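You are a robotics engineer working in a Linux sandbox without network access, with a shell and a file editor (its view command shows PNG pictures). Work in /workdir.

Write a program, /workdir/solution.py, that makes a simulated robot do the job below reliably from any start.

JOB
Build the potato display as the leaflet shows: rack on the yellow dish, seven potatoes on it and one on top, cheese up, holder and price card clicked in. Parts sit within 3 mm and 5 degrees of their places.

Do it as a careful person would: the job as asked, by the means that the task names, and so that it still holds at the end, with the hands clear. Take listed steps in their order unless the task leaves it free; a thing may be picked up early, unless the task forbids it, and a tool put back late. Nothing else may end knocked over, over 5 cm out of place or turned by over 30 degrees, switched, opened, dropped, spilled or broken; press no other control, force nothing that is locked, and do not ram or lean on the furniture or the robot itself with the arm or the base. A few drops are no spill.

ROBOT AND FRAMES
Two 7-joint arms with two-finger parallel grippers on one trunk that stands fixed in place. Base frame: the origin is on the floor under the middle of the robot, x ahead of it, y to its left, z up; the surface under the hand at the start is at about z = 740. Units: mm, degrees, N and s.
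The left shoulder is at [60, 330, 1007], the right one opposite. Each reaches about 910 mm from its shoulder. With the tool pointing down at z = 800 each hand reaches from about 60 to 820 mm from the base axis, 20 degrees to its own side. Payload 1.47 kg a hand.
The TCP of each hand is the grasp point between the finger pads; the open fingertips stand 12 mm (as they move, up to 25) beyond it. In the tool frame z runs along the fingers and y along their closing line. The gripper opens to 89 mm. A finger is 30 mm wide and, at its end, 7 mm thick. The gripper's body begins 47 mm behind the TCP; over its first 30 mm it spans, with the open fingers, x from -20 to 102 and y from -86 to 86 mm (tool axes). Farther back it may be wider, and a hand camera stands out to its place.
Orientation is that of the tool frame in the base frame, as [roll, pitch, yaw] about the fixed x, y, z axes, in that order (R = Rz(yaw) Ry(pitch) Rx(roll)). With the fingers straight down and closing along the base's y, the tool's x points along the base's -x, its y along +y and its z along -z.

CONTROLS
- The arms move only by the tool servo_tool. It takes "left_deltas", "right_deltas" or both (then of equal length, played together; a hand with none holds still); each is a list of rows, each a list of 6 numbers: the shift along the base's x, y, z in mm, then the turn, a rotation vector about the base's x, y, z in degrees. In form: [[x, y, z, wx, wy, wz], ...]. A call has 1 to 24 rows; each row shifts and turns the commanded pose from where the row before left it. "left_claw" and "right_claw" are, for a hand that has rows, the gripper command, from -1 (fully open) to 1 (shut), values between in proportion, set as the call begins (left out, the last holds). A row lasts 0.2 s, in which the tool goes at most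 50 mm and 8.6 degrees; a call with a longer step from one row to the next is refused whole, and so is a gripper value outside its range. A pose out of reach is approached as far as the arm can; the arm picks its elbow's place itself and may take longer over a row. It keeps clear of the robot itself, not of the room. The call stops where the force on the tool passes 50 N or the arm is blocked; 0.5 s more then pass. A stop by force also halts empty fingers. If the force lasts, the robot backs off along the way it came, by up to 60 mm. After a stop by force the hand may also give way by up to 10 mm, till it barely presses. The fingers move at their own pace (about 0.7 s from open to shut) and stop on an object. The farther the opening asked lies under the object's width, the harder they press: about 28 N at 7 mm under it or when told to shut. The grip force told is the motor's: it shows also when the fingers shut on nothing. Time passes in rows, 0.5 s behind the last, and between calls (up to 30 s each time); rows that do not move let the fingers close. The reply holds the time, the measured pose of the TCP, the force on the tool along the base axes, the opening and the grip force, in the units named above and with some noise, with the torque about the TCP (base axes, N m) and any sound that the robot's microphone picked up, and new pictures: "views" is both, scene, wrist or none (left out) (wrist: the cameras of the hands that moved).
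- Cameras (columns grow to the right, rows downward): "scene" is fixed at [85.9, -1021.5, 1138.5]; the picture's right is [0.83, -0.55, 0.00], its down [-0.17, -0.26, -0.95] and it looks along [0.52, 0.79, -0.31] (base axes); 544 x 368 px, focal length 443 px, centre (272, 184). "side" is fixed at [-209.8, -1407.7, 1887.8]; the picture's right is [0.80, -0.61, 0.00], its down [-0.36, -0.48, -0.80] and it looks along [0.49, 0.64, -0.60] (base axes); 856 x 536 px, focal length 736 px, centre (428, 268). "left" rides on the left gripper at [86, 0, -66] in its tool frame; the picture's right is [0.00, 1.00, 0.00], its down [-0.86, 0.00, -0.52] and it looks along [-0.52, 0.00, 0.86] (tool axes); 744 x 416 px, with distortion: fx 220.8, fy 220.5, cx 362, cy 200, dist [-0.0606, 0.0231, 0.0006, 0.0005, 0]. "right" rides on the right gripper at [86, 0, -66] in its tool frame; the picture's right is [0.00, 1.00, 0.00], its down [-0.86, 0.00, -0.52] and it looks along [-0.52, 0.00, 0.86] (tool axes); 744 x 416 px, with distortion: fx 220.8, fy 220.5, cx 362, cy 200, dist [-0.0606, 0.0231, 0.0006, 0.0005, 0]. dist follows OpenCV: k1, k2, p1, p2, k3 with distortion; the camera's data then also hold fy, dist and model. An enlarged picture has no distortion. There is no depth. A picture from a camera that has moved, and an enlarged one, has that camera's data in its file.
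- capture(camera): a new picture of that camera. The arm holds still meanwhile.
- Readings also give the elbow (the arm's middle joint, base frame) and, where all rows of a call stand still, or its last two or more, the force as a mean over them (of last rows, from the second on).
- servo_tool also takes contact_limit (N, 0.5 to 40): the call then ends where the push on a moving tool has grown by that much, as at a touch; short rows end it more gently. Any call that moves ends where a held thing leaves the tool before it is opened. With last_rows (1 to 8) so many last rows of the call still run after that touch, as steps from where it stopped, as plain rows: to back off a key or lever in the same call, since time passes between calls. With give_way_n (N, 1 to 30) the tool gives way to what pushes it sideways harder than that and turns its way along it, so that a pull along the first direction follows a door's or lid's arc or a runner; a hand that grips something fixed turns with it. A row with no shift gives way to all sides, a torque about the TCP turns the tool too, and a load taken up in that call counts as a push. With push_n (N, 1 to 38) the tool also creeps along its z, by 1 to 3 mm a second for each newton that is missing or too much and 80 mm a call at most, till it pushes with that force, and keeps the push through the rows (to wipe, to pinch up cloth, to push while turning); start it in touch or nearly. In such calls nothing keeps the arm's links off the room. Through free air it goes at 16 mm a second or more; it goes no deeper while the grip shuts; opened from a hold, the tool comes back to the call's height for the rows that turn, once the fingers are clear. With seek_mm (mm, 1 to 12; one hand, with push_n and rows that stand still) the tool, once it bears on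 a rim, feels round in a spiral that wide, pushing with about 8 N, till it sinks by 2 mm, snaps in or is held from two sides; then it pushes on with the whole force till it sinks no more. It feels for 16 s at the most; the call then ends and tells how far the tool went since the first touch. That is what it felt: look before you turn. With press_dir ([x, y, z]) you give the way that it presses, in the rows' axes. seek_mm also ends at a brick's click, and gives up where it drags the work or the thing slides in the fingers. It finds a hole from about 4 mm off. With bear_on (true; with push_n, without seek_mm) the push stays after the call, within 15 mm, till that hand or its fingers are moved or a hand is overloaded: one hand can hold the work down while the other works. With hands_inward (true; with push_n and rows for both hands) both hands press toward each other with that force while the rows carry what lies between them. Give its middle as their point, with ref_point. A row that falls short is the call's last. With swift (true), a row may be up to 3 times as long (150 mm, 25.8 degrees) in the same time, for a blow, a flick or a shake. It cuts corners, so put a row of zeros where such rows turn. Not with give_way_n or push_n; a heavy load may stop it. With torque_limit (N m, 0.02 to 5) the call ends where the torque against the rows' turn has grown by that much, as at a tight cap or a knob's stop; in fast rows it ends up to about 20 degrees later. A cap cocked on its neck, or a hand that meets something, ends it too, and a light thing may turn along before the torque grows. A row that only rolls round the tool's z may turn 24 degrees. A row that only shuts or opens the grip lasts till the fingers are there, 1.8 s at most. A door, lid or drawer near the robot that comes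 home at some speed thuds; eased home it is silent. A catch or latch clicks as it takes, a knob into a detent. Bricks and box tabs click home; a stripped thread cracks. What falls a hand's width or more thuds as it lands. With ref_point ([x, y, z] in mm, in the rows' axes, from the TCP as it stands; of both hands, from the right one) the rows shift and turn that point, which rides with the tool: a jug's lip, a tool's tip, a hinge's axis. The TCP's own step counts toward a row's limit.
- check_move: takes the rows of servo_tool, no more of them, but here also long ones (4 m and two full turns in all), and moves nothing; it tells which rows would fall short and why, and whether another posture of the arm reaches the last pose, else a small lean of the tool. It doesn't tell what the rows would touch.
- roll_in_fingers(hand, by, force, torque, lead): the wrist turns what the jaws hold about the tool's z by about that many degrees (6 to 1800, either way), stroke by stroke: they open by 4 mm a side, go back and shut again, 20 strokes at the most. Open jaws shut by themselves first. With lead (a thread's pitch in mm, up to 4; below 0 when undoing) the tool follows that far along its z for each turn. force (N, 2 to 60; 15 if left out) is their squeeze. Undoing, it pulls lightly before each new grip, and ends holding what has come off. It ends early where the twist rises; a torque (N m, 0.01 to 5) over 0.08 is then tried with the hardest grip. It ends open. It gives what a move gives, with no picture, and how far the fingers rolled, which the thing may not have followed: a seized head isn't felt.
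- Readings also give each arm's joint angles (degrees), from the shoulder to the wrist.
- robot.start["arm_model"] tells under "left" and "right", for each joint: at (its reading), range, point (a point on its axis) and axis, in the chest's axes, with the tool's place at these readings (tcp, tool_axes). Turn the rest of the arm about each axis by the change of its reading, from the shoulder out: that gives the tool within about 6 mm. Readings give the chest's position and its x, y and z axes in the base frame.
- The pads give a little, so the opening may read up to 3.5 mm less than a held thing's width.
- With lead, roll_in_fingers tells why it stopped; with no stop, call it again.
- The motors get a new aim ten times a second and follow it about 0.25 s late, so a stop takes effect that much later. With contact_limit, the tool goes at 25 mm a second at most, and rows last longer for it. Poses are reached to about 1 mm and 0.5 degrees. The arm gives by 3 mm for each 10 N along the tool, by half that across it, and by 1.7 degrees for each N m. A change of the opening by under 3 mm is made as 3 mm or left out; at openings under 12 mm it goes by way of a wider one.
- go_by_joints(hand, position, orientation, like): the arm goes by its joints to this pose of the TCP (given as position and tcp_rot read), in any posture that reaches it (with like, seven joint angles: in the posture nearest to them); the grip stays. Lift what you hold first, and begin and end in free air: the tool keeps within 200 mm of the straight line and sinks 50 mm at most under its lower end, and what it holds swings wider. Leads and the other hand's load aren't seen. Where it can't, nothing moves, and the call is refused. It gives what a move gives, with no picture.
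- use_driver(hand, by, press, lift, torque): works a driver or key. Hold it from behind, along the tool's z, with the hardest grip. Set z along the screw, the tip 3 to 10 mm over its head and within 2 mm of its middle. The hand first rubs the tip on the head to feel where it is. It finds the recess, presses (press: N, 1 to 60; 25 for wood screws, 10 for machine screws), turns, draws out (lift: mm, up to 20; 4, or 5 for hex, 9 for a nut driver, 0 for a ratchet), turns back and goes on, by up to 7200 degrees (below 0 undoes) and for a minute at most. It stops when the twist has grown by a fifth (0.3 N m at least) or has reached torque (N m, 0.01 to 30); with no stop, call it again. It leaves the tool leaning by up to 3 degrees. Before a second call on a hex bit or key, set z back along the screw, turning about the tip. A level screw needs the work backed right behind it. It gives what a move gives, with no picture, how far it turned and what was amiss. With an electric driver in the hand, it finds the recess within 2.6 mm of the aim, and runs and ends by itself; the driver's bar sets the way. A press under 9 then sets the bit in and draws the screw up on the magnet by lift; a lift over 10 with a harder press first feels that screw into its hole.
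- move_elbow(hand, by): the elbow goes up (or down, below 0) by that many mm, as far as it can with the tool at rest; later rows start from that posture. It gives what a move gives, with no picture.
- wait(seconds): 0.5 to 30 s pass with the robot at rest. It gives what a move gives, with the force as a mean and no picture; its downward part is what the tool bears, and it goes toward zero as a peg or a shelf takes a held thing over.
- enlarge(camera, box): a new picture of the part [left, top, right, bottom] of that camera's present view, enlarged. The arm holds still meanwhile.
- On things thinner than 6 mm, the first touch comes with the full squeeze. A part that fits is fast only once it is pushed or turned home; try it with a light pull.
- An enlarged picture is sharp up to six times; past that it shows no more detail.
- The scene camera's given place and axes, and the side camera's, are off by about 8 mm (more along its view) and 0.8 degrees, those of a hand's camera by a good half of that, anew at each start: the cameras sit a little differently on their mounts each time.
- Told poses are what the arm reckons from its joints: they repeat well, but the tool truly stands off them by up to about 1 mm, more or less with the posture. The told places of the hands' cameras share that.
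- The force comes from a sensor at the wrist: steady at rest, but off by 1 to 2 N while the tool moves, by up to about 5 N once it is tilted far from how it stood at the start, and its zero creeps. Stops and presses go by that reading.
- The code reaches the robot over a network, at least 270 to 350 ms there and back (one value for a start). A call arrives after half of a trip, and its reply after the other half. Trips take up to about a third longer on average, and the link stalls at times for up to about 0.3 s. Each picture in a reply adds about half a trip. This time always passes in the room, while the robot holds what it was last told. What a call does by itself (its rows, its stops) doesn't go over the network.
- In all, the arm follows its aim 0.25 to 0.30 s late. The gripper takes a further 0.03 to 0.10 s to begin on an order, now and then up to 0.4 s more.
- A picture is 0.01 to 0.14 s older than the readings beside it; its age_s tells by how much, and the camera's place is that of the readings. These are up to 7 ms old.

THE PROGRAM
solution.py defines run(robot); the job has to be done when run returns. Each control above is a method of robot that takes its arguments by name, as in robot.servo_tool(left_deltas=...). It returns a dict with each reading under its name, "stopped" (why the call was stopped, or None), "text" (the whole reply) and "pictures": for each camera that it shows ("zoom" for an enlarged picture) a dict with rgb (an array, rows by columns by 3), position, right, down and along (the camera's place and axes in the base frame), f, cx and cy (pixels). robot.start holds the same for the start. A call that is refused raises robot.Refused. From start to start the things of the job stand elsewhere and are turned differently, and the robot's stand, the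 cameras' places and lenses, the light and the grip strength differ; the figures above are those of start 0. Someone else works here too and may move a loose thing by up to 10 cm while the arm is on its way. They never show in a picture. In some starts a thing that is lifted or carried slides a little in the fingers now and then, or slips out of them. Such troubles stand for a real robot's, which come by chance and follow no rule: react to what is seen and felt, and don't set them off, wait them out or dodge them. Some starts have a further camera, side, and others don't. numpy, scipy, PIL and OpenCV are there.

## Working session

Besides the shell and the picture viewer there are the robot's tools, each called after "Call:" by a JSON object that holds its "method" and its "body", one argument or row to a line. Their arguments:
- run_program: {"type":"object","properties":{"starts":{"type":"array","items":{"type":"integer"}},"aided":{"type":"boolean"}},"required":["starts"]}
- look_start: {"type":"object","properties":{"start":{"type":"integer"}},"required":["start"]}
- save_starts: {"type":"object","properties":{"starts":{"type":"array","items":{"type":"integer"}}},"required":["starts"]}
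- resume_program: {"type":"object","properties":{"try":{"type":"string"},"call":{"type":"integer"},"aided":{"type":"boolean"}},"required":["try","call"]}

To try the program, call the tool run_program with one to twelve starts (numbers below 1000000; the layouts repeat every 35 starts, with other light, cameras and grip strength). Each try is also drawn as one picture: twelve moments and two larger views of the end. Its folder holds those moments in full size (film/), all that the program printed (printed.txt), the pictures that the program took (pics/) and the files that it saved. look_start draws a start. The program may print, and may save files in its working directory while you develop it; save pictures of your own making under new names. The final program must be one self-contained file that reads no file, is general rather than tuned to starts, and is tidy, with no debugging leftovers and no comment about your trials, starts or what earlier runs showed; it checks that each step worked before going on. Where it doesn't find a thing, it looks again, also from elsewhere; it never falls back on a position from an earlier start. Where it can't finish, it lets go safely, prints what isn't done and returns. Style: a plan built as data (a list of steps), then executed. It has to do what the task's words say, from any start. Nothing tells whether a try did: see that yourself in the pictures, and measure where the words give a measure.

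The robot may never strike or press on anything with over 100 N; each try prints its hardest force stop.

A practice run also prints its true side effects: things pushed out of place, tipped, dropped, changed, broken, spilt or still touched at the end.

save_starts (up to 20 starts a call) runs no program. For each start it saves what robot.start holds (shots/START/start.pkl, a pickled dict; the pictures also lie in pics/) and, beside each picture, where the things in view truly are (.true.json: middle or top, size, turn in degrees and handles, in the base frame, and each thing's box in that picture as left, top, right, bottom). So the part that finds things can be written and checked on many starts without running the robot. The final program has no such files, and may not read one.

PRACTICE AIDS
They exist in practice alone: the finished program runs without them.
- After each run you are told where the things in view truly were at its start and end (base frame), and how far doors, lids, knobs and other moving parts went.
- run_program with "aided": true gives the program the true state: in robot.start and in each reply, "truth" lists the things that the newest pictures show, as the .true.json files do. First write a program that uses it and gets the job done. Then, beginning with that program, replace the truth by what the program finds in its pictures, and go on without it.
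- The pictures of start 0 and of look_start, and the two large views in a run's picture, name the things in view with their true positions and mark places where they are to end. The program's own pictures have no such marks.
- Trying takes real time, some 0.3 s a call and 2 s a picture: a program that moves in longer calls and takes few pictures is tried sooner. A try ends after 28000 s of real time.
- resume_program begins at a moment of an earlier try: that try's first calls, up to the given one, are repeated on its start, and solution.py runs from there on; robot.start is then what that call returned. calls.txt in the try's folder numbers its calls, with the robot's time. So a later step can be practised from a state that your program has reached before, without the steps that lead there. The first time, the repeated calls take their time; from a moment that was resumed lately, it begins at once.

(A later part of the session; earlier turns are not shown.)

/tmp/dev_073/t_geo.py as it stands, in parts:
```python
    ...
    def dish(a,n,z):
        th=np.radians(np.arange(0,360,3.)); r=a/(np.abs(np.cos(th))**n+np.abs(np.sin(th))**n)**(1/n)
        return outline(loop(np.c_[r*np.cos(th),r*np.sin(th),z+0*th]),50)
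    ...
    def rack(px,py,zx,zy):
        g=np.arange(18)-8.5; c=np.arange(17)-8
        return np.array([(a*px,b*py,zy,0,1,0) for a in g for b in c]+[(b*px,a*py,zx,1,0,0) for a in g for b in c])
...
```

Call:
{"method": "run_program", "body": {
  "starts": [321,322,323,324,325,326,327,328,329,330,331,332]
}}

```text
start 321: the program ran to its end; ended at 1162 s after 772 calls; force stops 0; side effects: none; picture: runs/073_start321/film.png
truly, at the start (base frame, mm): square yellow dish middle [555.0, -167.0, 776.0], turned 70.0 degrees; potato rack middle [568.0, -481.0, 765.0], turned -91.0 degrees; cheese potato middle [526.0, 79.0, 764.0], turned -175.0 degrees; cheese potato middle [523.0, 165.0, 764.0], turned 178.0 degrees; cheese potato middle [517.0, 248.0, 764.0], turned 3.0 degrees; cheese potato middle [624.0, 83.0, 764.0], turned -178.0 degrees; cheese potato middle [619.0, 166.0, 764.0], turned -2.0 degrees; cheese potato middle [617.0, 255.0, 764.0], turned -173.0 degrees; cheese potato middle [720.0, 84.0, 764.0], turned 6.0 degrees; cheese potato middle [719.0, 173.0, 764.0], turned -180.0 degrees; card holder middle [861.0, -382.0, 811.0], turned -85.0 degrees; cheese potato price card middle [872.0, -497.0, 781.0], turned -85.0 degrees; dark baking tray middle [620.0, 167.0, 746.0], turned -88.0 degrees
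truly, at the end (base frame, mm): square yellow dish middle [555.0, -167.0, 776.0], turned 70.0 degrees; potato rack middle [555.0, -167.0, 820.0], turned -110.0 degrees; cheese potato middle [603.0, -235.0, 835.0], turned -110.0 degrees; cheese potato middle [636.0, -144.0, 835.0], turned -110.0 degrees; cheese potato middle [554.0, -165.0, 835.0], turned -110.0 degrees; cheese potato middle [527.0, -237.0, 835.0], turned -110.0 degrees; cheese potato middle [580.0, -93.0, 835.0], turned -110.0 degrees; cheese potato middle [505.0, -95.0, 835.0], turned -110.0 degrees; cheese potato middle [472.0, -187.0, 835.0], turned -110.0 degrees; cheese potato middle [554.0, -164.0, 874.0], turned -110.0 degrees; card holder middle [656.0, -204.0, 881.0], turned -110.0 degrees; cheese potato price card middle [656.0, -203.0, 969.0], turned -110.0 degrees; uncapped kale pouch middle [607.0, 400.0, 806.0], turned -87.0 degrees; uncapped carrot pouch middle [607.0, 520.0, 806.0], turned -93.0 degrees; uncapped kale pouch middle [677.0, 400.0, 806.0], turned -92.0 degrees; uncapped carrot pouch middle [677.0, 520.0, 806.0], turned -88.0 degrees
truly, parts that move: pizza box inner wall turns from 90 (shut) to 0 (open) degrees: 0 at the start, 0 to 0 on the way, 0 at the end; pizza box wall top turns from 90 (shut) to 0 (open) degrees: -0 at the start, -0 to -0 on the way, -0 at the end; pizza box front wall turns from 90 (shut) to 0 (open) degrees: -0 at the start, -0 to -0 on the way, -0 at the end; pizza box left front ear turns from 90 (shut) to 0 (open) degrees: -0 at the start, -0 to -0 on the way, -0 at the end
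rack on the dish: the rack is not where it was
The potato display is built.

start 322: the program ran to its end; ended at 1214 s after 811 calls; force stops 0; side effects: none; picture: runs/073_start322/film.png
truly, at the start (base frame, mm): square yellow dish middle [626.0, -149.0, 776.0], turned -88.0 degrees; potato rack middle [485.0, -444.0, 765.0], turned -175.0 degrees; cheese potato middle [518.0, 94.0, 764.0], turned -176.0 degrees; cheese potato middle [517.0, 180.0, 764.0], turned 177.0 degrees; cheese potato middle [513.0, 263.0, 764.0], turned 2.0 degrees; cheese potato middle [616.0, 96.0, 764.0], turned -179.0 degrees; cheese potato middle [612.0, 179.0, 764.0], turned -3.0 degrees; cheese potato middle [613.0, 268.0, 764.0], turned -174.0 degrees; cheese potato middle [712.0, 95.0, 764.0], turned 5.0 degrees; cheese potato middle [713.0, 184.0, 764.0], turned 179.0 degrees; card holder middle [901.0, -319.0, 811.0], turned -123.0 degrees; cheese potato price card middle [840.0, -416.0, 781.0], turned -123.0 degrees; uncapped kale pouch middle [557.0, 450.0, 806.0], turned -87.0 degrees; uncapped kale pouch middle [627.0, 450.0, 806.0], turned -92.0 degrees; dark baking tray middle [614.0, 181.0, 746.0], turned -89.0 degrees; uncapped kale pouch middle [697.0, 450.0, 806.0], turned -89.0 degrees
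truly, at the end (base frame, mm): square yellow dish middle [626.0, -149.0, 776.0], turned -88.0 degrees; potato rack middle [627.0, -149.0, 820.0], turned -89.0 degrees; cheese potato middle [697.0, -195.0, 835.0], turned -88.0 degrees; cheese potato middle [694.0, -98.0, 835.0], turned -88.0 degrees; cheese potato middle [626.0, -148.0, 835.0], turned -89.0 degrees; cheese potato middle [628.0, -225.0, 835.0], turned -88.0 degrees; cheese potato middle [624.0, -71.0, 835.0], turned -88.0 degrees; cheese potato middle [555.0, -102.0, 835.0], turned -89.0 degrees; cheese potato middle [557.0, -198.0, 835.0], turned -89.0 degrees; cheese potato middle [626.0, -149.0, 874.0], turned -89.0 degrees; card holder middle [735.0, -146.0, 881.0], turned -88.0 degrees; cheese potato price card middle [735.0, -146.0, 969.0], turned -89.0 degrees; uncapped kale pouch middle [557.0, 450.0, 806.0], turned -87.0 degrees; uncapped carrot pouch middle [557.0, 570.0, 806.0], turned -93.0 degrees; uncapped kale pouch middle [627.0, 450.0, 806.0], turned -92.0 degrees; uncapped carrot pouch middle [627.0, 570.0, 806.0], turned -88.0 degrees
truly, parts that move: pizza box inner wall turns from 90 (shut) to 0 (open) degrees: 0 at the start, 0 to 0 on the way, 0 at the end; pizza box wall top turns from 90 (shut) to 0 (open) degrees: -0 at the start, -0 to -0 on the way, -0 at the end; pizza box right front ear turns from 90 (shut) to 0 (open) degrees: -0 at the start, -0 to -0 on the way, -0 at the end
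The potato display is built.

start 323: the program ran to its end; ended at 1074 s after 720 calls; force stops 0; side effects: none; picture: runs/073_start323/film.png
truly, at the start (base frame, mm): square yellow dish middle [598.0, -212.0, 776.0], turned -90.0 degrees; potato rack middle [537.0, -542.0, 765.0], turned -104.0 degrees; cheese potato middle [443.0, 9.0, 764.0], turned -171.0 degrees; cheese potato middle [434.0, 94.0, 764.0], turned -178.0 degrees; cheese potato middle [422.0, 176.0, 764.0], turned 7.0 degrees; cheese potato middle [541.0, 20.0, 764.0], turned -174.0 degrees; cheese potato middle [529.0, 102.0, 764.0], turned 2.0 degrees; cheese potato middle [521.0, 191.0, 764.0], turned -169.0 degrees; cheese potato middle [636.0, 27.0, 764.0], turned 10.0 degrees; cheese potato middle [628.0, 116.0, 764.0], turned -176.0 degrees; card holder middle [792.0, -497.0, 811.0], turned -98.0 degrees; cheese potato price card middle [776.0, -611.0, 781.0], turned -98.0 degrees; uncapped kale pouch middle [557.0, 350.0, 806.0], turned -87.0 degrees; dark baking tray middle [530.0, 103.0, 746.0], turned -84.0 degrees; uncapped kale pouch middle [627.0, 350.0, 806.0], turned -92.0 degrees; uncapped carrot pouch middle [557.0, 470.0, 806.0], turned -93.0 degrees
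truly, at the end (base frame, mm): square yellow dish middle [598.0, -212.0, 776.0], turned -90.0 degrees; potato rack middle [598.0, -212.0, 820.0], turned -90.0 degrees; cheese potato middle [666.0, -259.0, 835.0], turned -90.0 degrees; cheese potato middle [667.0, -163.0, 835.0], turned -90.0 degrees; cheese potato middle [596.0, -211.0, 835.0], turned -90.0 degrees; cheese potato middle [596.0, -288.0, 835.0], turned -90.0 degrees; cheese potato middle [596.0, -133.0, 835.0], turned -90.0 degrees; cheese potato middle [526.0, -162.0, 835.0], turned -90.0 degrees; cheese potato middle [527.0, -258.0, 835.0], turned -90.0 degrees; cheese potato middle [597.0, -212.0, 874.0], turned -90.0 degrees; card holder middle [706.0, -212.0, 881.0], turned -90.0 degrees; cheese potato price card middle [707.0, -213.0, 969.0], turned -90.0 degrees; uncapped kale pouch middle [557.0, 350.0, 806.0], turned -87.0 degrees; uncapped carrot pouch middle [557.0, 470.0, 806.0], turned -93.0 degrees; uncapped kale pouch middle [627.0, 350.0, 806.0], turned -92.0 degrees; uncapped carrot pouch middle [627.0, 470.0, 806.0], turned -88.0 degrees
truly, parts that move: pizza box inner wall turns from 90 (shut) to 0 (open) degrees: 0 at the start, 0 to 0 on the way, 0 at the end; pizza box wall top turns from 90 (shut) to 0 (open) degrees: -0 at the start, -0 to -0 on the way, -0 at the end; pizza box front wall turns from 90 (shut) to 0 (open) degrees: -0 at the start, -0 to -0 on the way, -0 at the end; pizza box left front ear turns from 90 (shut) to 0 (open) degrees: -0 at the start, -0 to -0 on the way, -0 at the end
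The potato display is built.

start 324: the program ran to its end; ended at 1554 s after 1073 calls; force stops 0; side effects: none; picture: runs/073_start324/film.png
truly, at the start (base frame, mm): square yellow dish middle [635.0, -116.0, 776.0], turned -91.0 degrees; potato rack middle [498.0, -452.0, 765.0], turned -87.0 degrees; cheese potato middle [522.0, 113.0, 764.0], turned -173.0 degrees; cheese potato middle [516.0, 198.0, 764.0], turned -180.0 degrees; cheese potato middle [508.0, 281.0, 764.0], turned 5.0 degrees; cheese potato middle [620.0, 119.0, 764.0], turned -176.0 degrees; cheese potato middle [612.0, 202.0, 764.0], turned 0.0 degrees; cheese potato middle [608.0, 291.0, 764.0], turned -171.0 degrees; cheese potato middle [716.0, 123.0, 764.0], turned 8.0 degrees; cheese potato middle [712.0, 212.0, 764.0], turned -178.0 degrees; card holder middle [745.0, -421.0, 811.0], turned -69.0 degrees; cheese potato price card middle [788.0, -528.0, 781.0], turned -69.0 degrees; dark baking tray middle [613.0, 204.0, 746.0], turned -86.0 degrees; uncapped kale pouch middle [557.0, 450.0, 806.0], turned -87.0 degrees; uncapped kale pouch middle [627.0, 450.0, 806.0], turned -92.0 degrees
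truly, at the end (base frame, mm): square yellow dish middle [635.0, -116.0, 776.0], turned -91.0 degrees; potato rack middle [634.0, -116.0, 820.0], turned -91.0 degrees; cheese potato middle [702.0, -164.0, 835.0], turned -91.0 degrees; cheese potato middle [633.0, -115.0, 874.0], turned -90.0 degrees; cheese potato middle [631.0, -193.0, 835.0], turned -91.0 degrees; cheese potato middle [704.0, -68.0, 835.0], turned -91.0 degrees; cheese potato middle [632.0, -116.0, 835.0], turned -91.0 degrees; cheese potato middle [563.0, -162.0, 835.0], turned -91.0 degrees; cheese potato middle [634.0, -38.0, 835.0], turned -91.0 degrees; cheese potato middle [564.0, -66.0, 835.0], turned -91.0 degrees; card holder middle [742.0, -118.0, 881.0], turned -91.0 degrees; cheese potato price card middle [741.0, -117.0, 969.0], turned -91.0 degrees; uncapped kale pouch middle [557.0, 450.0, 806.0], turned -87.0 degrees; uncapped carrot pouch middle [557.0, 570.0, 806.0], turned -93.0 degrees; uncapped kale pouch middle [627.0, 450.0, 806.0], turned -92.0 degrees; uncapped carrot pouch middle [627.0, 570.0, 806.0], turned -88.0 degrees
truly, parts that move: pizza box inner wall turns from 90 (shut) to 0 (open) degrees: 0 at the start, 0 to 0 on the way, 0 at the end; pizza box wall top turns from 90 (shut) to 0 (open) degrees: -0 at the start, -0 to -0 on the way, -0 at the end; pizza box front wall turns from 90 (shut) to 0 (open) degrees: -0 at the start, -0 to -0 on the way, -0 at the end; pizza box left front ear turns from 90 (shut) to 0 (open) degrees: -0 at the start, -0 to -0 on the way, -0 at the end
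back left potato on the rack: the right hand was stopped
The potato display is built.

start 325: the program ran to its end; ended at 1185 s after 780 calls; force stops 0; side effects: none; picture: runs/073_start325/film.png
truly, at the start (base frame, mm): square yellow dish middle [636.0, -175.0, 776.0], turned -92.0 degrees; potato rack middle [581.0, -522.0, 765.0], turned 87.0 degrees; cheese potato middle [468.0, 82.0, 764.0], turned 177.0 degrees; cheese potato middle [478.0, 167.0, 764.0], turned 170.0 degrees; cheese potato middle [485.0, 250.0, 764.0], turned -5.0 degrees; cheese potato middle [565.0, 71.0, 764.0], turned 174.0 degrees; cheese potato middle [572.0, 153.0, 764.0], turned -10.0 degrees; cheese potato middle [584.0, 242.0, 764.0], turned 179.0 degrees; cheese potato middle [661.0, 57.0, 764.0], turned -2.0 degrees; cheese potato middle [672.0, 146.0, 764.0], turned 172.0 degrees; card holder middle [850.0, -399.0, 811.0], turned -109.0 degrees; cheese potato price card middle [814.0, -509.0, 781.0], turned -109.0 degrees; dark baking tray middle [574.0, 155.0, 746.0], turned -96.0 degrees; uncapped kale pouch middle [557.0, 400.0, 806.0], turned -87.0 degrees; uncapped kale pouch middle [627.0, 400.0, 806.0], turned -92.0 degrees; uncapped carrot pouch middle [557.0, 520.0, 806.0], turned -93.0 degrees
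truly, at the end (base frame, mm): square yellow dish middle [636.0, -175.0, 776.0], turned -92.0 degrees; potato rack middle [636.0, -175.0, 820.0], turned -92.0 degrees; cheese potato middle [566.0, -124.0, 835.0], turned -92.0 degrees; cheese potato middle [635.0, -174.0, 874.0], turned -92.0 degrees; cheese potato middle [632.0, -251.0, 835.0], turned -92.0 degrees; cheese potato middle [563.0, -219.0, 835.0], turned -92.0 degrees; cheese potato middle [703.0, -226.0, 835.0], turned -92.0 degrees; cheese potato middle [634.0, -174.0, 835.0], turned -92.0 degrees; cheese potato middle [706.0, -129.0, 835.0], turned -92.0 degrees; cheese potato middle [638.0, -96.0, 835.0], turned -92.0 degrees; card holder middle [744.0, -178.0, 881.0], turned -92.0 degrees; cheese potato price card middle [745.0, -178.0, 969.0], turned -92.0 degrees; uncapped kale pouch middle [557.0, 400.0, 806.0], turned -87.0 degrees; uncapped carrot pouch middle [557.0, 520.0, 806.0], turned -93.0 degrees; uncapped kale pouch middle [627.0, 400.0, 806.0], turned -92.0 degrees; uncapped carrot pouch middle [627.0, 520.0, 806.0], turned -88.0 degrees
truly, parts that move: pizza box inner wall turns from 90 (shut) to 0 (open) degrees: 0 at the start, 0 to 0 on the way, 0 at the end; pizza box left front ear turns from 90 (shut) to 0 (open) degrees: -0 at the start, -0 to -0 on the way, -0 at the end; pizza box wall top turns from 90 (shut) to 0 (open) degrees: -0 at the start, -0 to -0 on the way, -0 at the end; pizza box front wall turns from 90 (shut) to 0 (open) degrees: -0 at the start, -0 to -0 on the way, -0 at the end
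back right potato on the rack: the right hand was stopped
The potato display is built.

start 326: the program ran to its end; ended at 1270 s after 849 calls; force stops 0; side effects: none; picture: runs/073_start326/film.png
truly, at the start (base frame, mm): square yellow dish middle [579.0, -115.0, 776.0], turned -85.0 degrees; potato rack middle [507.0, -452.0, 765.0], turned -57.0 degrees; cheese potato middle [507.0, 119.0, 764.0], turned -176.0 degrees; cheese potato middle [506.0, 205.0, 764.0], turned 177.0 degrees; cheese potato middle [503.0, 288.0, 764.0], turned 2.0 degrees; cheese potato middle [605.0, 120.0, 764.0], turned -179.0 degrees; cheese potato middle [602.0, 203.0, 764.0], turned -3.0 degrees; cheese potato middle [603.0, 292.0, 764.0], turned -174.0 degrees; cheese potato middle [701.0, 118.0, 764.0], turned 5.0 degrees; cheese potato middle [702.0, 207.0, 764.0], turned 179.0 degrees; card holder middle [823.0, -383.0, 811.0], turned -63.0 degrees; cheese potato price card middle [876.0, -485.0, 781.0], turned -63.0 degrees; uncapped kale pouch middle [557.0, 450.0, 806.0], turned -87.0 degrees; dark baking tray middle [603.0, 205.0, 746.0], turned -89.0 degrees; uncapped kale pouch middle [627.0, 450.0, 806.0], turned -92.0 degrees; uncapped kale pouch middle [697.0, 450.0, 806.0], turned -89.0 degrees
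truly, at the end (base frame, mm): square yellow dish middle [579.0, -115.0, 776.0], turned -85.0 degrees; potato rack middle [578.0, -115.0, 820.0], turned -85.0 degrees; cheese potato middle [651.0, -156.0, 835.0], turned -85.0 degrees; cheese potato middle [641.0, -60.0, 835.0], turned -85.0 degrees; cheese potato middle [570.0, -37.0, 835.0], turned -85.0 degrees; cheese potato middle [583.0, -190.0, 835.0], turned -85.0 degrees; cheese potato middle [576.0, -114.0, 835.0], turned -85.0 degrees; cheese potato middle [503.0, -72.0, 835.0], turned -85.0 degrees; cheese potato middle [510.0, -168.0, 835.0], turned -85.0 degrees; cheese potato middle [577.0, -114.0, 874.0], turned -85.0 degrees; card holder middle [686.0, -106.0, 881.0], turned -85.0 degrees; cheese potato price card middle [687.0, -106.0, 969.0], turned -84.0 degrees; uncapped kale pouch middle [557.0, 450.0, 806.0], turned -87.0 degrees; uncapped carrot pouch middle [557.0, 570.0, 806.0], turned -93.0 degrees; uncapped kale pouch middle [627.0, 450.0, 806.0], turned -92.0 degrees; uncapped carrot pouch middle [627.0, 570.0, 806.0], turned -88.0 degrees
truly, parts that move: pizza box inner wall turns from 90 (shut) to 0 (open) degrees: 0 at the start, 0 to 0 on the way, 0 at the end; pizza box left front ear turns from 90 (shut) to 0 (open) degrees: -0 at the start, -0 to -0 on the way, -0 at the end
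The potato display is built.

start 327: the program ran to its end; ended at 1246 s after 868 calls; force stops 0; side effects: none; picture: runs/073_start327/film.png
truly, at the start (base frame, mm): square yellow dish middle [469.0, -177.0, 776.0], turned 8.0 degrees; potato rack middle [445.0, -517.0, 765.0], turned -108.0 degrees; cheese potato middle [520.0, 58.0, 764.0], turned -176.0 degrees; cheese potato middle [518.0, 144.0, 764.0], turned 177.0 degrees; cheese potato middle [514.0, 226.0, 764.0], turned 2.0 degrees; cheese potato middle [618.0, 60.0, 764.0], turned -179.0 degrees; cheese potato middle [614.0, 142.0, 764.0], turned -3.0 degrees; cheese potato middle [614.0, 232.0, 764.0], turned -174.0 degrees; cheese potato middle [714.0, 58.0, 764.0], turned 5.0 degrees; cheese potato middle [714.0, 148.0, 764.0], turned 179.0 degrees; card holder middle [751.0, -326.0, 811.0], turned -78.0 degrees; cheese potato price card middle [776.0, -438.0, 781.0], turned -78.0 degrees; dark baking tray middle [615.0, 144.0, 746.0], turned -89.0 degrees; uncapped kale pouch middle [557.0, 400.0, 806.0], turned -87.0 degrees
truly, at the end (base frame, mm): square yellow dish middle [469.0, -177.0, 776.0], turned 8.0 degrees; potato rack middle [469.0, -177.0, 820.0], turned -82.0 degrees; cheese potato middle [543.0, -214.0, 835.0], turned -82.0 degrees; cheese potato middle [530.0, -119.0, 835.0], turned -82.0 degrees; cheese potato middle [478.0, -252.0, 835.0], turned -82.0 degrees; cheese potato middle [468.0, -176.0, 874.0], turned -82.0 degrees; cheese potato middle [392.0, -139.0, 835.0], turned -82.0 degrees; cheese potato middle [458.0, -99.0, 835.0], turned -82.0 degrees; cheese potato middle [468.0, -176.0, 835.0], turned -82.0 degrees; cheese potato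 middle [405.0, -233.0, 835.0], turned -82.0 degrees; card holder middle [576.0, -162.0, 881.0], turned -82.0 degrees; cheese potato price card middle [576.0, -162.0, 969.0], turned -82.0 degrees; uncapped kale pouch middle [557.0, 400.0, 806.0], turned -87.0 degrees; uncapped carrot pouch middle [557.0, 520.0, 806.0], turned -93.0 degrees; uncapped kale pouch middle [627.0, 400.0, 806.0], turned -92.0 degrees; uncapped carrot pouch middle [627.0, 520.0, 806.0], turned -88.0 degrees
truly, parts that move: pizza box inner wall turns from 90 (shut) to 0 (open) degrees: 0 at the start, 0 to 0 on the way, 0 at the end; pizza box wall top turns from 90 (shut) to 0 (open) degrees: -0 at the start, -0 to -0 on the way, -0 at the end; pizza box right front ear turns from 90 (shut) to 0 (open) degrees: -0 at the start, -0 to -0 on the way, -0 at the end; pizza box front wall turns from 90 (shut) to 0 (open) degrees: -0 at the start, -0 to -0 on the way, -0 at the end
right potato on the rack: the right hand was stopped
left potato on the rack: the right hand was stopped
The potato display is built.

start 328: the program ran to its end; ended at 1106 s after 726 calls; force stops 0; side effects: none; picture: runs/073_start328/film.png
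truly, at the start (base frame, mm): square yellow dish middle [631.0, -143.0, 776.0], turned 88.0 degrees; potato rack middle [519.0, -437.0, 765.0], turned -3.0 degrees; cheese potato middle [516.0, 73.0, 764.0], turned -174.0 degrees; cheese potato middle [512.0, 159.0, 764.0], turned 179.0 degrees; cheese potato middle [506.0, 242.0, 764.0], turned 4.0 degrees; cheese potato middle [614.0, 78.0, 764.0], turned -177.0 degrees; cheese potato middle [608.0, 160.0, 764.0], turned -1.0 degrees; cheese potato middle [606.0, 250.0, 764.0], turned -172.0 degrees; cheese potato middle [710.0, 79.0, 764.0], turned 7.0 degrees; cheese potato middle [708.0, 168.0, 764.0], turned -179.0 degrees; card holder middle [796.0, -363.0, 811.0], turned -95.0 degrees; cheese potato price card middle [788.0, -478.0, 781.0], turned -95.0 degrees; uncapped kale pouch middle [557.0, 400.0, 806.0], turned -87.0 degrees; uncapped kale pouch middle [627.0, 400.0, 806.0], turned -92.0 degrees; dark baking tray middle [609.0, 162.0, 746.0], turned -87.0 degrees; uncapped kale pouch middle [697.0, 400.0, 806.0], turned -89.0 degrees
truly, at the end (base frame, mm): square yellow dish middle [631.0, -143.0, 776.0], turned 88.0 degrees; potato rack middle [631.0, -143.0, 820.0], turned -92.0 degrees; cheese potato middle [697.0, -192.0, 835.0], turned -92.0 degrees; cheese potato middle [701.0, -95.0, 835.0], turned -92.0 degrees; cheese potato middle [629.0, -142.0, 835.0], turned -92.0 degrees; cheese potato middle [627.0, -218.0, 835.0], turned -92.0 degrees; cheese potato middle [631.0, -65.0, 835.0], turned -92.0 degrees; cheese potato middle [560.0, -91.0, 835.0], turned -92.0 degrees; cheese potato middle [558.0, -187.0, 835.0], turned -92.0 degrees; cheese potato middle [629.0, -141.0, 874.0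], turned -92.0 degrees; card holder middle [739.0, -146.0, 881.0], turned -92.0 degrees; cheese potato price card middle [739.0, -146.0, 969.0], turned -92.0 degrees; uncapped kale pouch middle [557.0, 400.0, 806.0], turned -87.0 degrees; uncapped carrot pouch middle [557.0, 520.0, 806.0], turned -93.0 degrees; uncapped kale pouch middle [627.0, 400.0, 806.0], turned -92.0 degrees; uncapped carrot pouch middle [627.0, 520.0, 806.0], turned -88.0 degrees
truly, parts that move: pizza box inner wall turns from 90 (shut) to 0 (open) degrees: 0 at the start, 0 to 0 on the way, 0 at the end
The potato display is built.

start 329: the program ran to its end; ended at 1218 s after 859 calls; force stops 0; side effects: none; picture: runs/073_start329/film.png
truly, at the start (base frame, mm): square yellow dish middle [618.0, -187.0, 776.0], turned -6.0 degrees; potato rack middle [594.0, -505.0, 765.0], turned -80.0 degrees; cheese potato middle [484.0, 66.0, 764.0], turned -177.0 degrees; cheese potato middle [485.0, 152.0, 764.0], turned 176.0 degrees; cheese potato middle [484.0, 235.0, 764.0], turned 1.0 degrees; cheese potato middle [583.0, 65.0, 764.0], turned 180.0 degrees; cheese potato middle [581.0, 148.0, 764.0], turned -4.0 degrees; cheese potato middle [584.0, 237.0, 764.0], turned -175.0 degrees; cheese potato middle [679.0, 61.0, 764.0], turned 4.0 degrees; cheese potato middle [681.0, 150.0, 764.0], turned 178.0 degrees; card holder middle [874.0, -386.0, 811.0], turned -68.0 degrees; cheese potato price card middle [918.0, -492.0, 781.0], turned -68.0 degrees; uncapped kale pouch middle [557.0, 400.0, 806.0], turned -87.0 degrees; dark baking tray middle [582.0, 149.0, 746.0], turned -90.0 degrees; uncapped kale pouch middle [627.0, 400.0, 806.0], turned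 -92.0 degrees
truly, at the end (base frame, mm): square yellow dish middle [618.0, -187.0, 776.0], turned -6.0 degrees; potato rack middle [617.0, -187.0, 820.0], turned -95.0 degrees; cheese potato middle [681.0, -241.0, 835.0], turned -95.0 degrees; cheese potato middle [689.0, -145.0, 835.0], turned -95.0 degrees; cheese potato middle [616.0, -186.0, 835.0], turned -95.0 degrees; cheese potato middle [608.0, -263.0, 835.0], turned -95.0 degrees; cheese potato middle [622.0, -109.0, 835.0], turned -95.0 degrees; cheese potato middle [550.0, -131.0, 835.0], turned -95.0 degrees; cheese potato middle [541.0, -228.0, 835.0], turned -95.0 degrees; cheese potato middle [616.0, -187.0, 874.0], turned -95.0 degrees; card holder middle [725.0, -197.0, 881.0], turned -95.0 degrees; cheese potato price card middle [725.0, -197.0, 969.0], turned -95.0 degrees; uncapped kale pouch middle [557.0, 400.0, 806.0], turned -87.0 degrees; uncapped carrot pouch middle [557.0, 520.0, 806.0], turned -93.0 degrees; uncapped kale pouch middle [627.0, 400.0, 806.0], turned -92.0 degrees; uncapped carrot pouch middle [627.0, 520.0, 806.0], turned -88.0 degrees
truly, parts that move: pizza box inner wall turns from 90 (shut) to 0 (open) degrees: 0 at the start, 0 to 0 on the way, 0 at the end; pizza box left front ear turns from 90 (shut) to 0 (open) degrees: -0 at the start, -0 to -0 on the way, -0 at the end
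The potato display is built.

start 330: the program ran to its end; ended at 1093 s after 746 calls; force stops 0; side effects: none; picture: runs/073_start330/film.png
truly, at the start (base frame, mm): square yellow dish middle [623.0, -203.0, 776.0], turned -88.0 degrees; potato rack middle [504.0, -522.0, 765.0], turned -160.0 degrees; cheese potato middle [518.0, 46.0, 764.0], turned -175.0 degrees; cheese potato middle [516.0, 132.0, 764.0], turned 178.0 degrees; cheese potato middle [511.0, 215.0, 764.0], turned 3.0 degrees; cheese potato middle [616.0, 49.0, 764.0], turned -178.0 degrees; cheese potato middle [612.0, 132.0, 764.0], turned -2.0 degrees; cheese potato middle [611.0, 221.0, 764.0], turned -173.0 degrees; cheese potato middle [713.0, 49.0, 764.0], turned 6.0 degrees; cheese potato middle [712.0, 139.0, 764.0], turned 180.0 degrees; card holder middle [923.0, -389.0, 811.0], turned -116.0 degrees; cheese potato price card middle [874.0, -493.0, 781.0], turned -116.0 degrees; dark baking tray middle [613.0, 134.0, 746.0], turned -88.0 degrees; uncapped kale pouch middle [557.0, 400.0, 806.0], turned -87.0 degrees; uncapped kale pouch middle [627.0, 400.0, 806.0], turned -92.0 degrees; uncapped kale pouch middle [697.0, 400.0, 806.0], turned -89.0 degrees
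truly, at the end (base frame, mm): square yellow dish middle [623.0, -203.0, 776.0], turned -88.0 degrees; potato rack middle [622.0, -203.0, 820.0], turned -88.0 degrees; cheese potato middle [693.0, -248.0, 835.0], turned -88.0 degrees; cheese potato middle [689.0, -151.0, 835.0], turned -88.0 degrees; cheese potato middle [621.0, -202.0, 835.0], turned -88.0 degrees; cheese potato middle [623.0, -279.0, 835.0], turned -88.0 degrees; cheese potato middle [618.0, -125.0, 835.0], turned -88.0 degrees; cheese potato middle [549.0, -157.0, 835.0], turned -88.0 degrees; cheese potato middle [552.0, -253.0, 835.0], turned -88.0 degrees; cheese potato middle [621.0, -203.0, 874.0], turned -88.0 degrees; card holder middle [730.0, -200.0, 881.0], turned -88.0 degrees; cheese potato price card middle [731.0, -200.0, 969.0], turned -88.0 degrees; uncapped kale pouch middle [557.0, 400.0, 806.0], turned -87.0 degrees; uncapped carrot pouch middle [557.0, 520.0, 806.0], turned -93.0 degrees; uncapped kale pouch middle [627.0, 400.0, 806.0], turned -92.0 degrees; uncapped carrot pouch middle [627.0, 520.0, 806.0], turned -88.0 degrees
truly, parts that move: pizza box inner wall turns from 90 (shut) to 0 (open) degrees: 0 at the start, 0 to 0 on the way, 0 at the end; pizza box wall top turns from 90 (shut) to 0 (open) degrees: -0 at the start, -0 to -0 on the way, -0 at the end; pizza box right front ear turns from 90 (shut) to 0 (open) degrees: -0 at the start, -0 to -0 on the way, -0 at the end; pizza box front wall turns from 90 (shut) to 0 (open) degrees: -0 at the start, -0 to -0 on the way, -0 at the end
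The potato display is built.

start 331: the program ran to its end; ended at 985 s after 672 calls; force stops 0; side effects: none; picture: runs/073_start331/film.png
truly, at the start (base frame, mm): square yellow dish middle [529.0, -212.0, 776.0], turned 167.0 degrees; potato rack middle [512.0, -542.0, 765.0], turned -73.0 degrees; cheese potato middle [434.0, 68.0, 764.0], turned 175.0 degrees; cheese potato middle [446.0, 153.0, 764.0], turned 168.0 degrees; cheese potato middle [455.0, 236.0, 764.0], turned -7.0 degrees; cheese potato middle [532.0, 55.0, 764.0], turned 172.0 degrees; cheese potato middle [540.0, 138.0, 764.0], turned -12.0 degrees; cheese potato middle [554.0, 226.0, 764.0], turned 177.0 degrees; cheese potato middle [627.0, 39.0, 764.0], turned -4.0 degrees; cheese potato middle [640.0, 128.0, 764.0], turned 170.0 degrees; card holder middle [821.0, -385.0, 811.0], turned -68.0 degrees; cheese potato price card middle [865.0, -492.0, 781.0], turned -68.0 degrees; dark baking tray middle [542.0, 139.0, 746.0], turned -98.0 degrees; uncapped kale pouch middle [557.0, 400.0, 806.0], turned -87.0 degrees; uncapped kale pouch middle [627.0, 400.0, 806.0], turned -92.0 degrees; uncapped kale pouch middle [697.0, 400.0, 806.0], turned -89.0 degrees
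truly, at the end (base frame, mm): square yellow dish middle [529.0, -212.0, 776.0], turned 167.0 degrees; potato rack middle [529.0, -212.0, 820.0], turned -103.0 degrees; cheese potato middle [584.0, -273.0, 835.0], turned -103.0 degrees; cheese potato middle [510.0, -285.0, 835.0], turned -103.0 degrees; cheese potato middle [447.0, -242.0, 835.0], turned -103.0 degrees; cheese potato middle [607.0, -180.0, 835.0], turned -103.0 degrees; cheese potato middle [527.0, -212.0, 835.0], turned -103.0 degrees; cheese potato middle [528.0, -211.0, 874.0], turned -103.0 degrees; cheese potato middle [545.0, -135.0, 835.0], turned -103.0 degrees; cheese potato middle [470.0, -149.0, 835.0], turned -103.0 degrees; card holder middle [634.0, -237.0, 881.0], turned -103.0 degrees; cheese potato price card middle [634.0, -237.0, 969.0], turned -103.0 degrees; uncapped kale pouch middle [557.0, 400.0, 806.0], turned -87.0 degrees; uncapped carrot pouch middle [557.0, 520.0, 806.0], turned -93.0 degrees; uncapped kale pouch middle [627.0, 400.0, 806.0], turned -92.0 degrees; uncapped carrot pouch middle [627.0, 520.0, 806.0], turned -88.0 degrees
truly, parts that move: pizza box inner wall turns from 90 (shut) to 0 (open) degrees: 0 at the start, 0 to 0 on the way, 0 at the end
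The potato display is built.

start 332: the program ran to its end; ended at 1159 s after 752 calls; force stops 0; side effects: none; picture: runs/073_start332/film.png
truly, at the start (base frame, mm): square yellow dish middle [595.0, -209.0, 776.0], turned 4.0 degrees; potato rack middle [480.0, -515.0, 765.0], turned -164.0 degrees; cheese potato middle [509.0, 87.0, 764.0], turned 178.0 degrees; cheese potato middle [517.0, 173.0, 764.0], turned 171.0 degrees; cheese potato middle [522.0, 256.0, 764.0], turned -4.0 degrees; cheese potato middle [606.0, 78.0, 764.0], turned 175.0 degrees; cheese potato middle [612.0, 161.0, 764.0], turned -9.0 degrees; cheese potato middle [622.0, 250.0, 764.0], turned 180.0 degrees; cheese potato middle [702.0, 67.0, 764.0], turned -1.0 degrees; cheese potato middle [712.0, 155.0, 764.0], turned 173.0 degrees; card holder middle [834.0, -303.0, 811.0], turned -54.0 degrees; cheese potato price card middle [903.0, -395.0, 781.0], turned -54.0 degrees; dark baking tray middle [613.0, 163.0, 746.0], turned -95.0 degrees; uncapped kale pouch middle [557.0, 400.0, 806.0], turned -87.0 degrees; uncapped kale pouch middle [627.0, 400.0, 806.0], turned -92.0 degrees; uncapped kale pouch middle [697.0, 400.0, 806.0], turned -89.0 degrees
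truly, at the end (base frame, mm): square yellow dish middle [595.0, -209.0, 776.0], turned 4.0 degrees; potato rack middle [596.0, -208.0, 820.0], turned -86.0 degrees; cheese potato middle [667.0, -249.0, 835.0], turned -86.0 degrees; cheese potato middle [660.0, -153.0, 835.0], turned -86.0 degrees; cheese potato middle [589.0, -130.0, 835.0], turned -86.0 degrees; cheese potato middle [600.0, -283.0, 835.0], turned -86.0 degrees; cheese potato middle [594.0, -207.0, 835.0], turned -86.0 degrees; cheese potato middle [521.0, -165.0, 835.0], turned -86.0 degrees; cheese potato middle [528.0, -260.0, 835.0], turned -86.0 degrees; cheese potato middle [594.0, -207.0, 874.0], turned -86.0 degrees; card holder middle [703.0, -200.0, 881.0], turned -86.0 degrees; cheese potato price card middle [704.0, -200.0, 969.0], turned -86.0 degrees; uncapped kale pouch middle [557.0, 400.0, 806.0], turned -87.0 degrees; uncapped carrot pouch middle [557.0, 520.0, 806.0], turned -93.0 degrees; uncapped kale pouch middle [627.0, 400.0, 806.0], turned -92.0 degrees; uncapped carrot pouch middle [627.0, 520.0, 806.0], turned -88.0 degrees
truly, parts that move: pizza box inner wall turns from 90 (shut) to 0 (open) degrees: 0 at the start, 0 to 0 on the way, 0 at the end; pizza box wall top turns from 90 (shut) to 0 (open) degrees: -0 at the start, -0 to -0 on the way, -0 at the end; pizza box right front ear turns from 90 (shut) to 0 (open) degrees: -0 at the start, -0 to -0 on the way, -0 at the end; pizza box front wall turns from 90 (shut) to 0 (open) degrees: -0 at the start, -0 to -0 on the way, -0 at the end; pizza box left front ear turns from 90 (shut) to 0 (open) degrees: -0 at the start, -0 to -0 on the way, -0 at the end
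The potato display is built.
```

```bash
cd /workdir; md5sum solution.py /tmp/final_073.py runs/073_start321/*.py 2>/dev/null; ls runs/073_start321 runs/073_start321/film | head -50; for d in runs/073_*; do echo "$d: $(tr '\n' '|' < $d/printed.txt)"; done; head -5 runs/073_start324/calls.txt; grep -v "servo_tool$\|enlarge$\|capture$\|go_by_joints$" runs/073_start324/calls.txt | head
```

```text
e71010c6961c02924fa4244247eda757  solution.py
e71010c6961c02924fa4244247eda757  /tmp/final_073.py
e71010c6961c02924fa4244247eda757  runs/073_start321/solution.py
runs/073_start321:
calls.txt
film
film.png
pics
printed.txt
solution.py

runs/073_start321/film:
00_0s.png
01_37s.png
02_86s.png
03_133s.png
04_190s.png
05_265s.png
06_406s.png
07_560s.png
08_689s.png
09_809s.png
10_999s.png
11_1162s.png
runs/073_start321: rack on the dish: the rack is not where it was|The potato display is built.|
runs/073_start322: The potato display is built.|
runs/073_start323: The potato display is built.|
runs/073_start324: back left potato on the rack: the right hand was stopped|The potato display is built.|
runs/073_start325: back right potato on the rack: the right hand was stopped|The potato display is built.|
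runs/073_start326: The potato display is built.|
runs/073_start327: right potato on the rack: the right hand was stopped|left potato on the rack: the right hand was stopped|The potato display is built.|
runs/073_start328: The potato display is built.|
runs/073_start329: The potato display is built.|
runs/073_start330: The potato display is built.|
runs/073_start331: The potato display is built.|
runs/073_start332: The potato display is built.|
1 5.5 s servo_tool
2 11.1 s servo_tool
3 12.5 s servo_tool
4 13.5 s servo_tool
5 13.8 s capture
```

```bash
cd /workdir/dev; cat > /tmp/m73.py <<'E'
import numpy as np
# end truths as reported by run 073: dish(x,y,yaw), rack(x,y,yaw), potatoes (x,y,z,yaw), holder(x,y,z,yaw), card(x,y,z,yaw)
R={
321:((555,-167,70),(555,-167,-110),[(603,-235,835,-110),(636,-144,835,-110),(554,-165,835,-110),(527,-237,835,-110),(580,-93,835,-110),(505,-95,835,-110),(472,-187,835,-110),(554,-164,874,-110)],(656,-204,881,-110),(656,-203,969,-110)),
322:((626,-149,-88),(627,-149,-89),[(697,-195,835,-88),(694,-98,835,-88),(626,-148,835,-89),(628,-225,835,-88),(624,-71,835,-88),(555,-102,835,-89),(557,-198,835,-89),(626,-149,874,-89)],(735,-146,881,-88),(735,-146,969,-89)),
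323:((598,-212,-90),(598,-212,-90),[(666,-259,835,-90),(667,-163,835,-90),(596,-211,835,-90),(596,-288,835,-90),(596,-133,835,-90),(526,-162,835,-90),(527,-258,835,-90),(597,-212,874,-90)],(706,-212,881,-90),(707,-213,969,-90)),
324:((635,-116,-91),(634,-116,-91),[(702,-164,835,-91),(633,-115,874,-90),(631,-193,835,-91),(704,-68,835,-91),(632,-116,835,-91),(563,-162,835,-91),(634,-38,835,-91),(564,-66,835,-91)],(742,-118,881,-91),(741,-117,969,-91)),
325:((636,-175,-92),(636,-175,-92),[(566,-124,835,-92),(635,-174,874,-92),(632,-251,835,-92),(563,-219,835,-92),(703,-226,835,-92),(634,-174,835,-92),(706,-129,835,-92),(638,-96,835,-92)],(744,-178,881,-92),(745,-178,969,-92)),
326:((579,-115,-85),(578,-115,-85),[(651,-156,835,-85),(641,-60,835,-85),(570,-37,835,-85),(583,-190,835,-85),(576,-114,835,-85),(503,-72,835,-85),(510,-168,835,-85),(577,-114,874,-85)],(686,-106,881,-85),(687,-106,969,-84)),
327:((469,-177,8),(469,-177,-82),[(543,-214,835,-82),(530,-119,835,-82),(478,-252,835,-82),(468,-176,874,-82),(392,-139,835,-82),(458,-99,835,-82),(468,-176,835,-82),(405,-233,835,-82)],(576,-162,881,-82),(576,-162,969,-82)),
328:((631,-143,88),(631,-143,-92),[(697,-192,835,-92),(701,-95,835,-92),(629,-142,835,-92),(627,-218,835,-92),(631,-65,835,-92),(560,-91,835,-92),(558,-187,835,-92),(629,-141,874,-92)],(739,-146,881,-92),(739,-146,969,-92)),
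329:((618,-187,-6),(617,-187,-95),[(681,-241,835,-95),(689,-145,835,-95),(616,-186,835,-95),(608,-263,835,-95),(622,-109,835,-95),(550,-131,835,-95),(541,-228,835,-95),(616,-187,874,-95)],(725,-197,881,-95),(725,-197,969,-95)),
330:((623,-203,-88),(622,-203,-88),[(693,-248,835,-88),(689,-151,835,-88),(621,-202,835,-88),(623,-279,835,-88),(618,-125,835,-88),(549,-157,835,-88),(552,-253,835,-88),(621,-203,874,-88)],(730,-200,881,-88),(731,-200,969,-88)),
331:((529,-212,167),(529,-212,-103),[(584,-273,835,-103),(510,-285,835,-103),(447,-242,835,-103),(607,-180,835,-103),(527,-212,835,-103),(528,-211,874,-103),(545,-135,835,-103),(470,-149,835,-103)],(634,-237,881,-103),(634,-237,969,-103)),
332:((595,-209,4),(596,-208,-86),[(667,-249,835,-86),(660,-153,835,-86),(589,-130,835,-86),(600,-283,835,-86),(594,-207,835,-86),(521,-165,835,-86),(528,-260,835,-86),(594,-207,874,-86)],(703,-200,881,-86),(704,-200,969,-86)),
}
P=np.array([(48,70),(-48,70),(77,0),(0,0),(-77,0),(48,-70),(-48,-70)],float)
for s,(d,r,ps,h,c) in R.items():
    a=np.radians(r[2]); M=np.array([[np.cos(a),np.sin(a)],[-np.sin(a),np.cos(a)]])
    loc=lambda p:M@(np.array(p[:2])-r[:2])
    e=np.array([min((loc(p)-q for q in P),key=np.linalg.norm) for p in ps])
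    used=sorted(int(np.argmin(np.linalg.norm(P-loc(p),axis=1))) for p in ps if p[2]<850)
    print(s,'rack %.1f mm %d deg'%(np.hypot(d[0]-r[0],d[1]-r[1]),abs((r[2]-d[2]+45)%90-45)),'| all places',used==list(range(7)),
      '| potato box middle worst %.1f, less own offset %.1f'%(np.linalg.norm(e,axis=1).max(),np.linalg.norm(e-(-0.7,-1.6),axis=1).max()),
      'yaw',max(abs(p[3]-r[2]) for p in ps),'| holder %.1f card %.1f'%tuple(np.linalg.norm(loc(x)-(0,107.5)) for x in (h,c)),'yaw',abs(h[3]-r[2]),abs(c[3]-r[2]))
E
python3 /tmp/m73.py; python3 - <<'E'
from PIL import Image
import glob
fs=sorted(glob.glob('/workdir/runs/073_start*/film.png'))
S=Image.new('RGB',(4*400,3*260))
for k,f in enumerate(fs):
    S.paste(Image.open(f).crop((960,400,1280,600)).resize((400,260)),(k%4*400,k//4*260))
S.save('/tmp/v.png')
E
```

```text
321 rack 0.0 mm 0 deg | all places True | potato box middle worst 3.2, less own offset 1.9 yaw 0 | holder 0.2 card 0.8 yaw 0 0
322 rack 1.0 mm 1 deg | all places True | potato box middle worst 2.8, less own offset 1.3 yaw 1 | holder 1.2 card 1.2 yaw 1 0
323 rack 0.0 mm 0 deg | all places True | potato box middle worst 2.8, less own offset 1.4 yaw 0 | holder 0.5 card 1.8 yaw 0 0
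324 rack 1.0 mm 0 deg | all places True | potato box middle worst 2.0, less own offset 1.4 yaw 1 | holder 0.5 card 1.0 yaw 0 0
325 rack 0.0 mm 0 deg | all places True | potato box middle worst 2.2, less own offset 1.6 yaw 0 | holder 0.9 card 1.7 yaw 0 0
326 rack 1.0 mm 0 deg | all places True | potato box middle worst 2.8, less own offset 1.2 yaw 0 | holder 1.0 card 1.9 yaw 0 1
327 rack 0.0 mm 0 deg | all places True | potato box middle worst 2.1, less own offset 1.9 yaw 0 | holder 0.5 card 0.5 yaw 0 0
328 rack 0.0 mm 0 deg | all places True | potato box middle worst 3.1, less own offset 1.7 yaw 0 | holder 0.9 card 0.9 yaw 0 0
329 rack 1.0 mm 1 deg | all places True | potato box middle worst 2.5, less own offset 1.2 yaw 0 | holder 1.1 card 1.1 yaw 0 0
330 rack 1.0 mm 0 deg | all places True | potato box middle worst 2.0, less own offset 1.0 yaw 0 | holder 0.9 card 1.7 yaw 0 0
331 rack 0.0 mm 0 deg | all places True | potato box middle worst 3.2, less own offset 1.6 yaw 0 | holder 0.9 card 0.9 yaw 0 0
332 rack 1.4 mm 0 deg | all places True | potato box middle worst 3.3, less own offset 1.8 yaw 0 | holder 0.6 card 0.9 yaw 0 0
```

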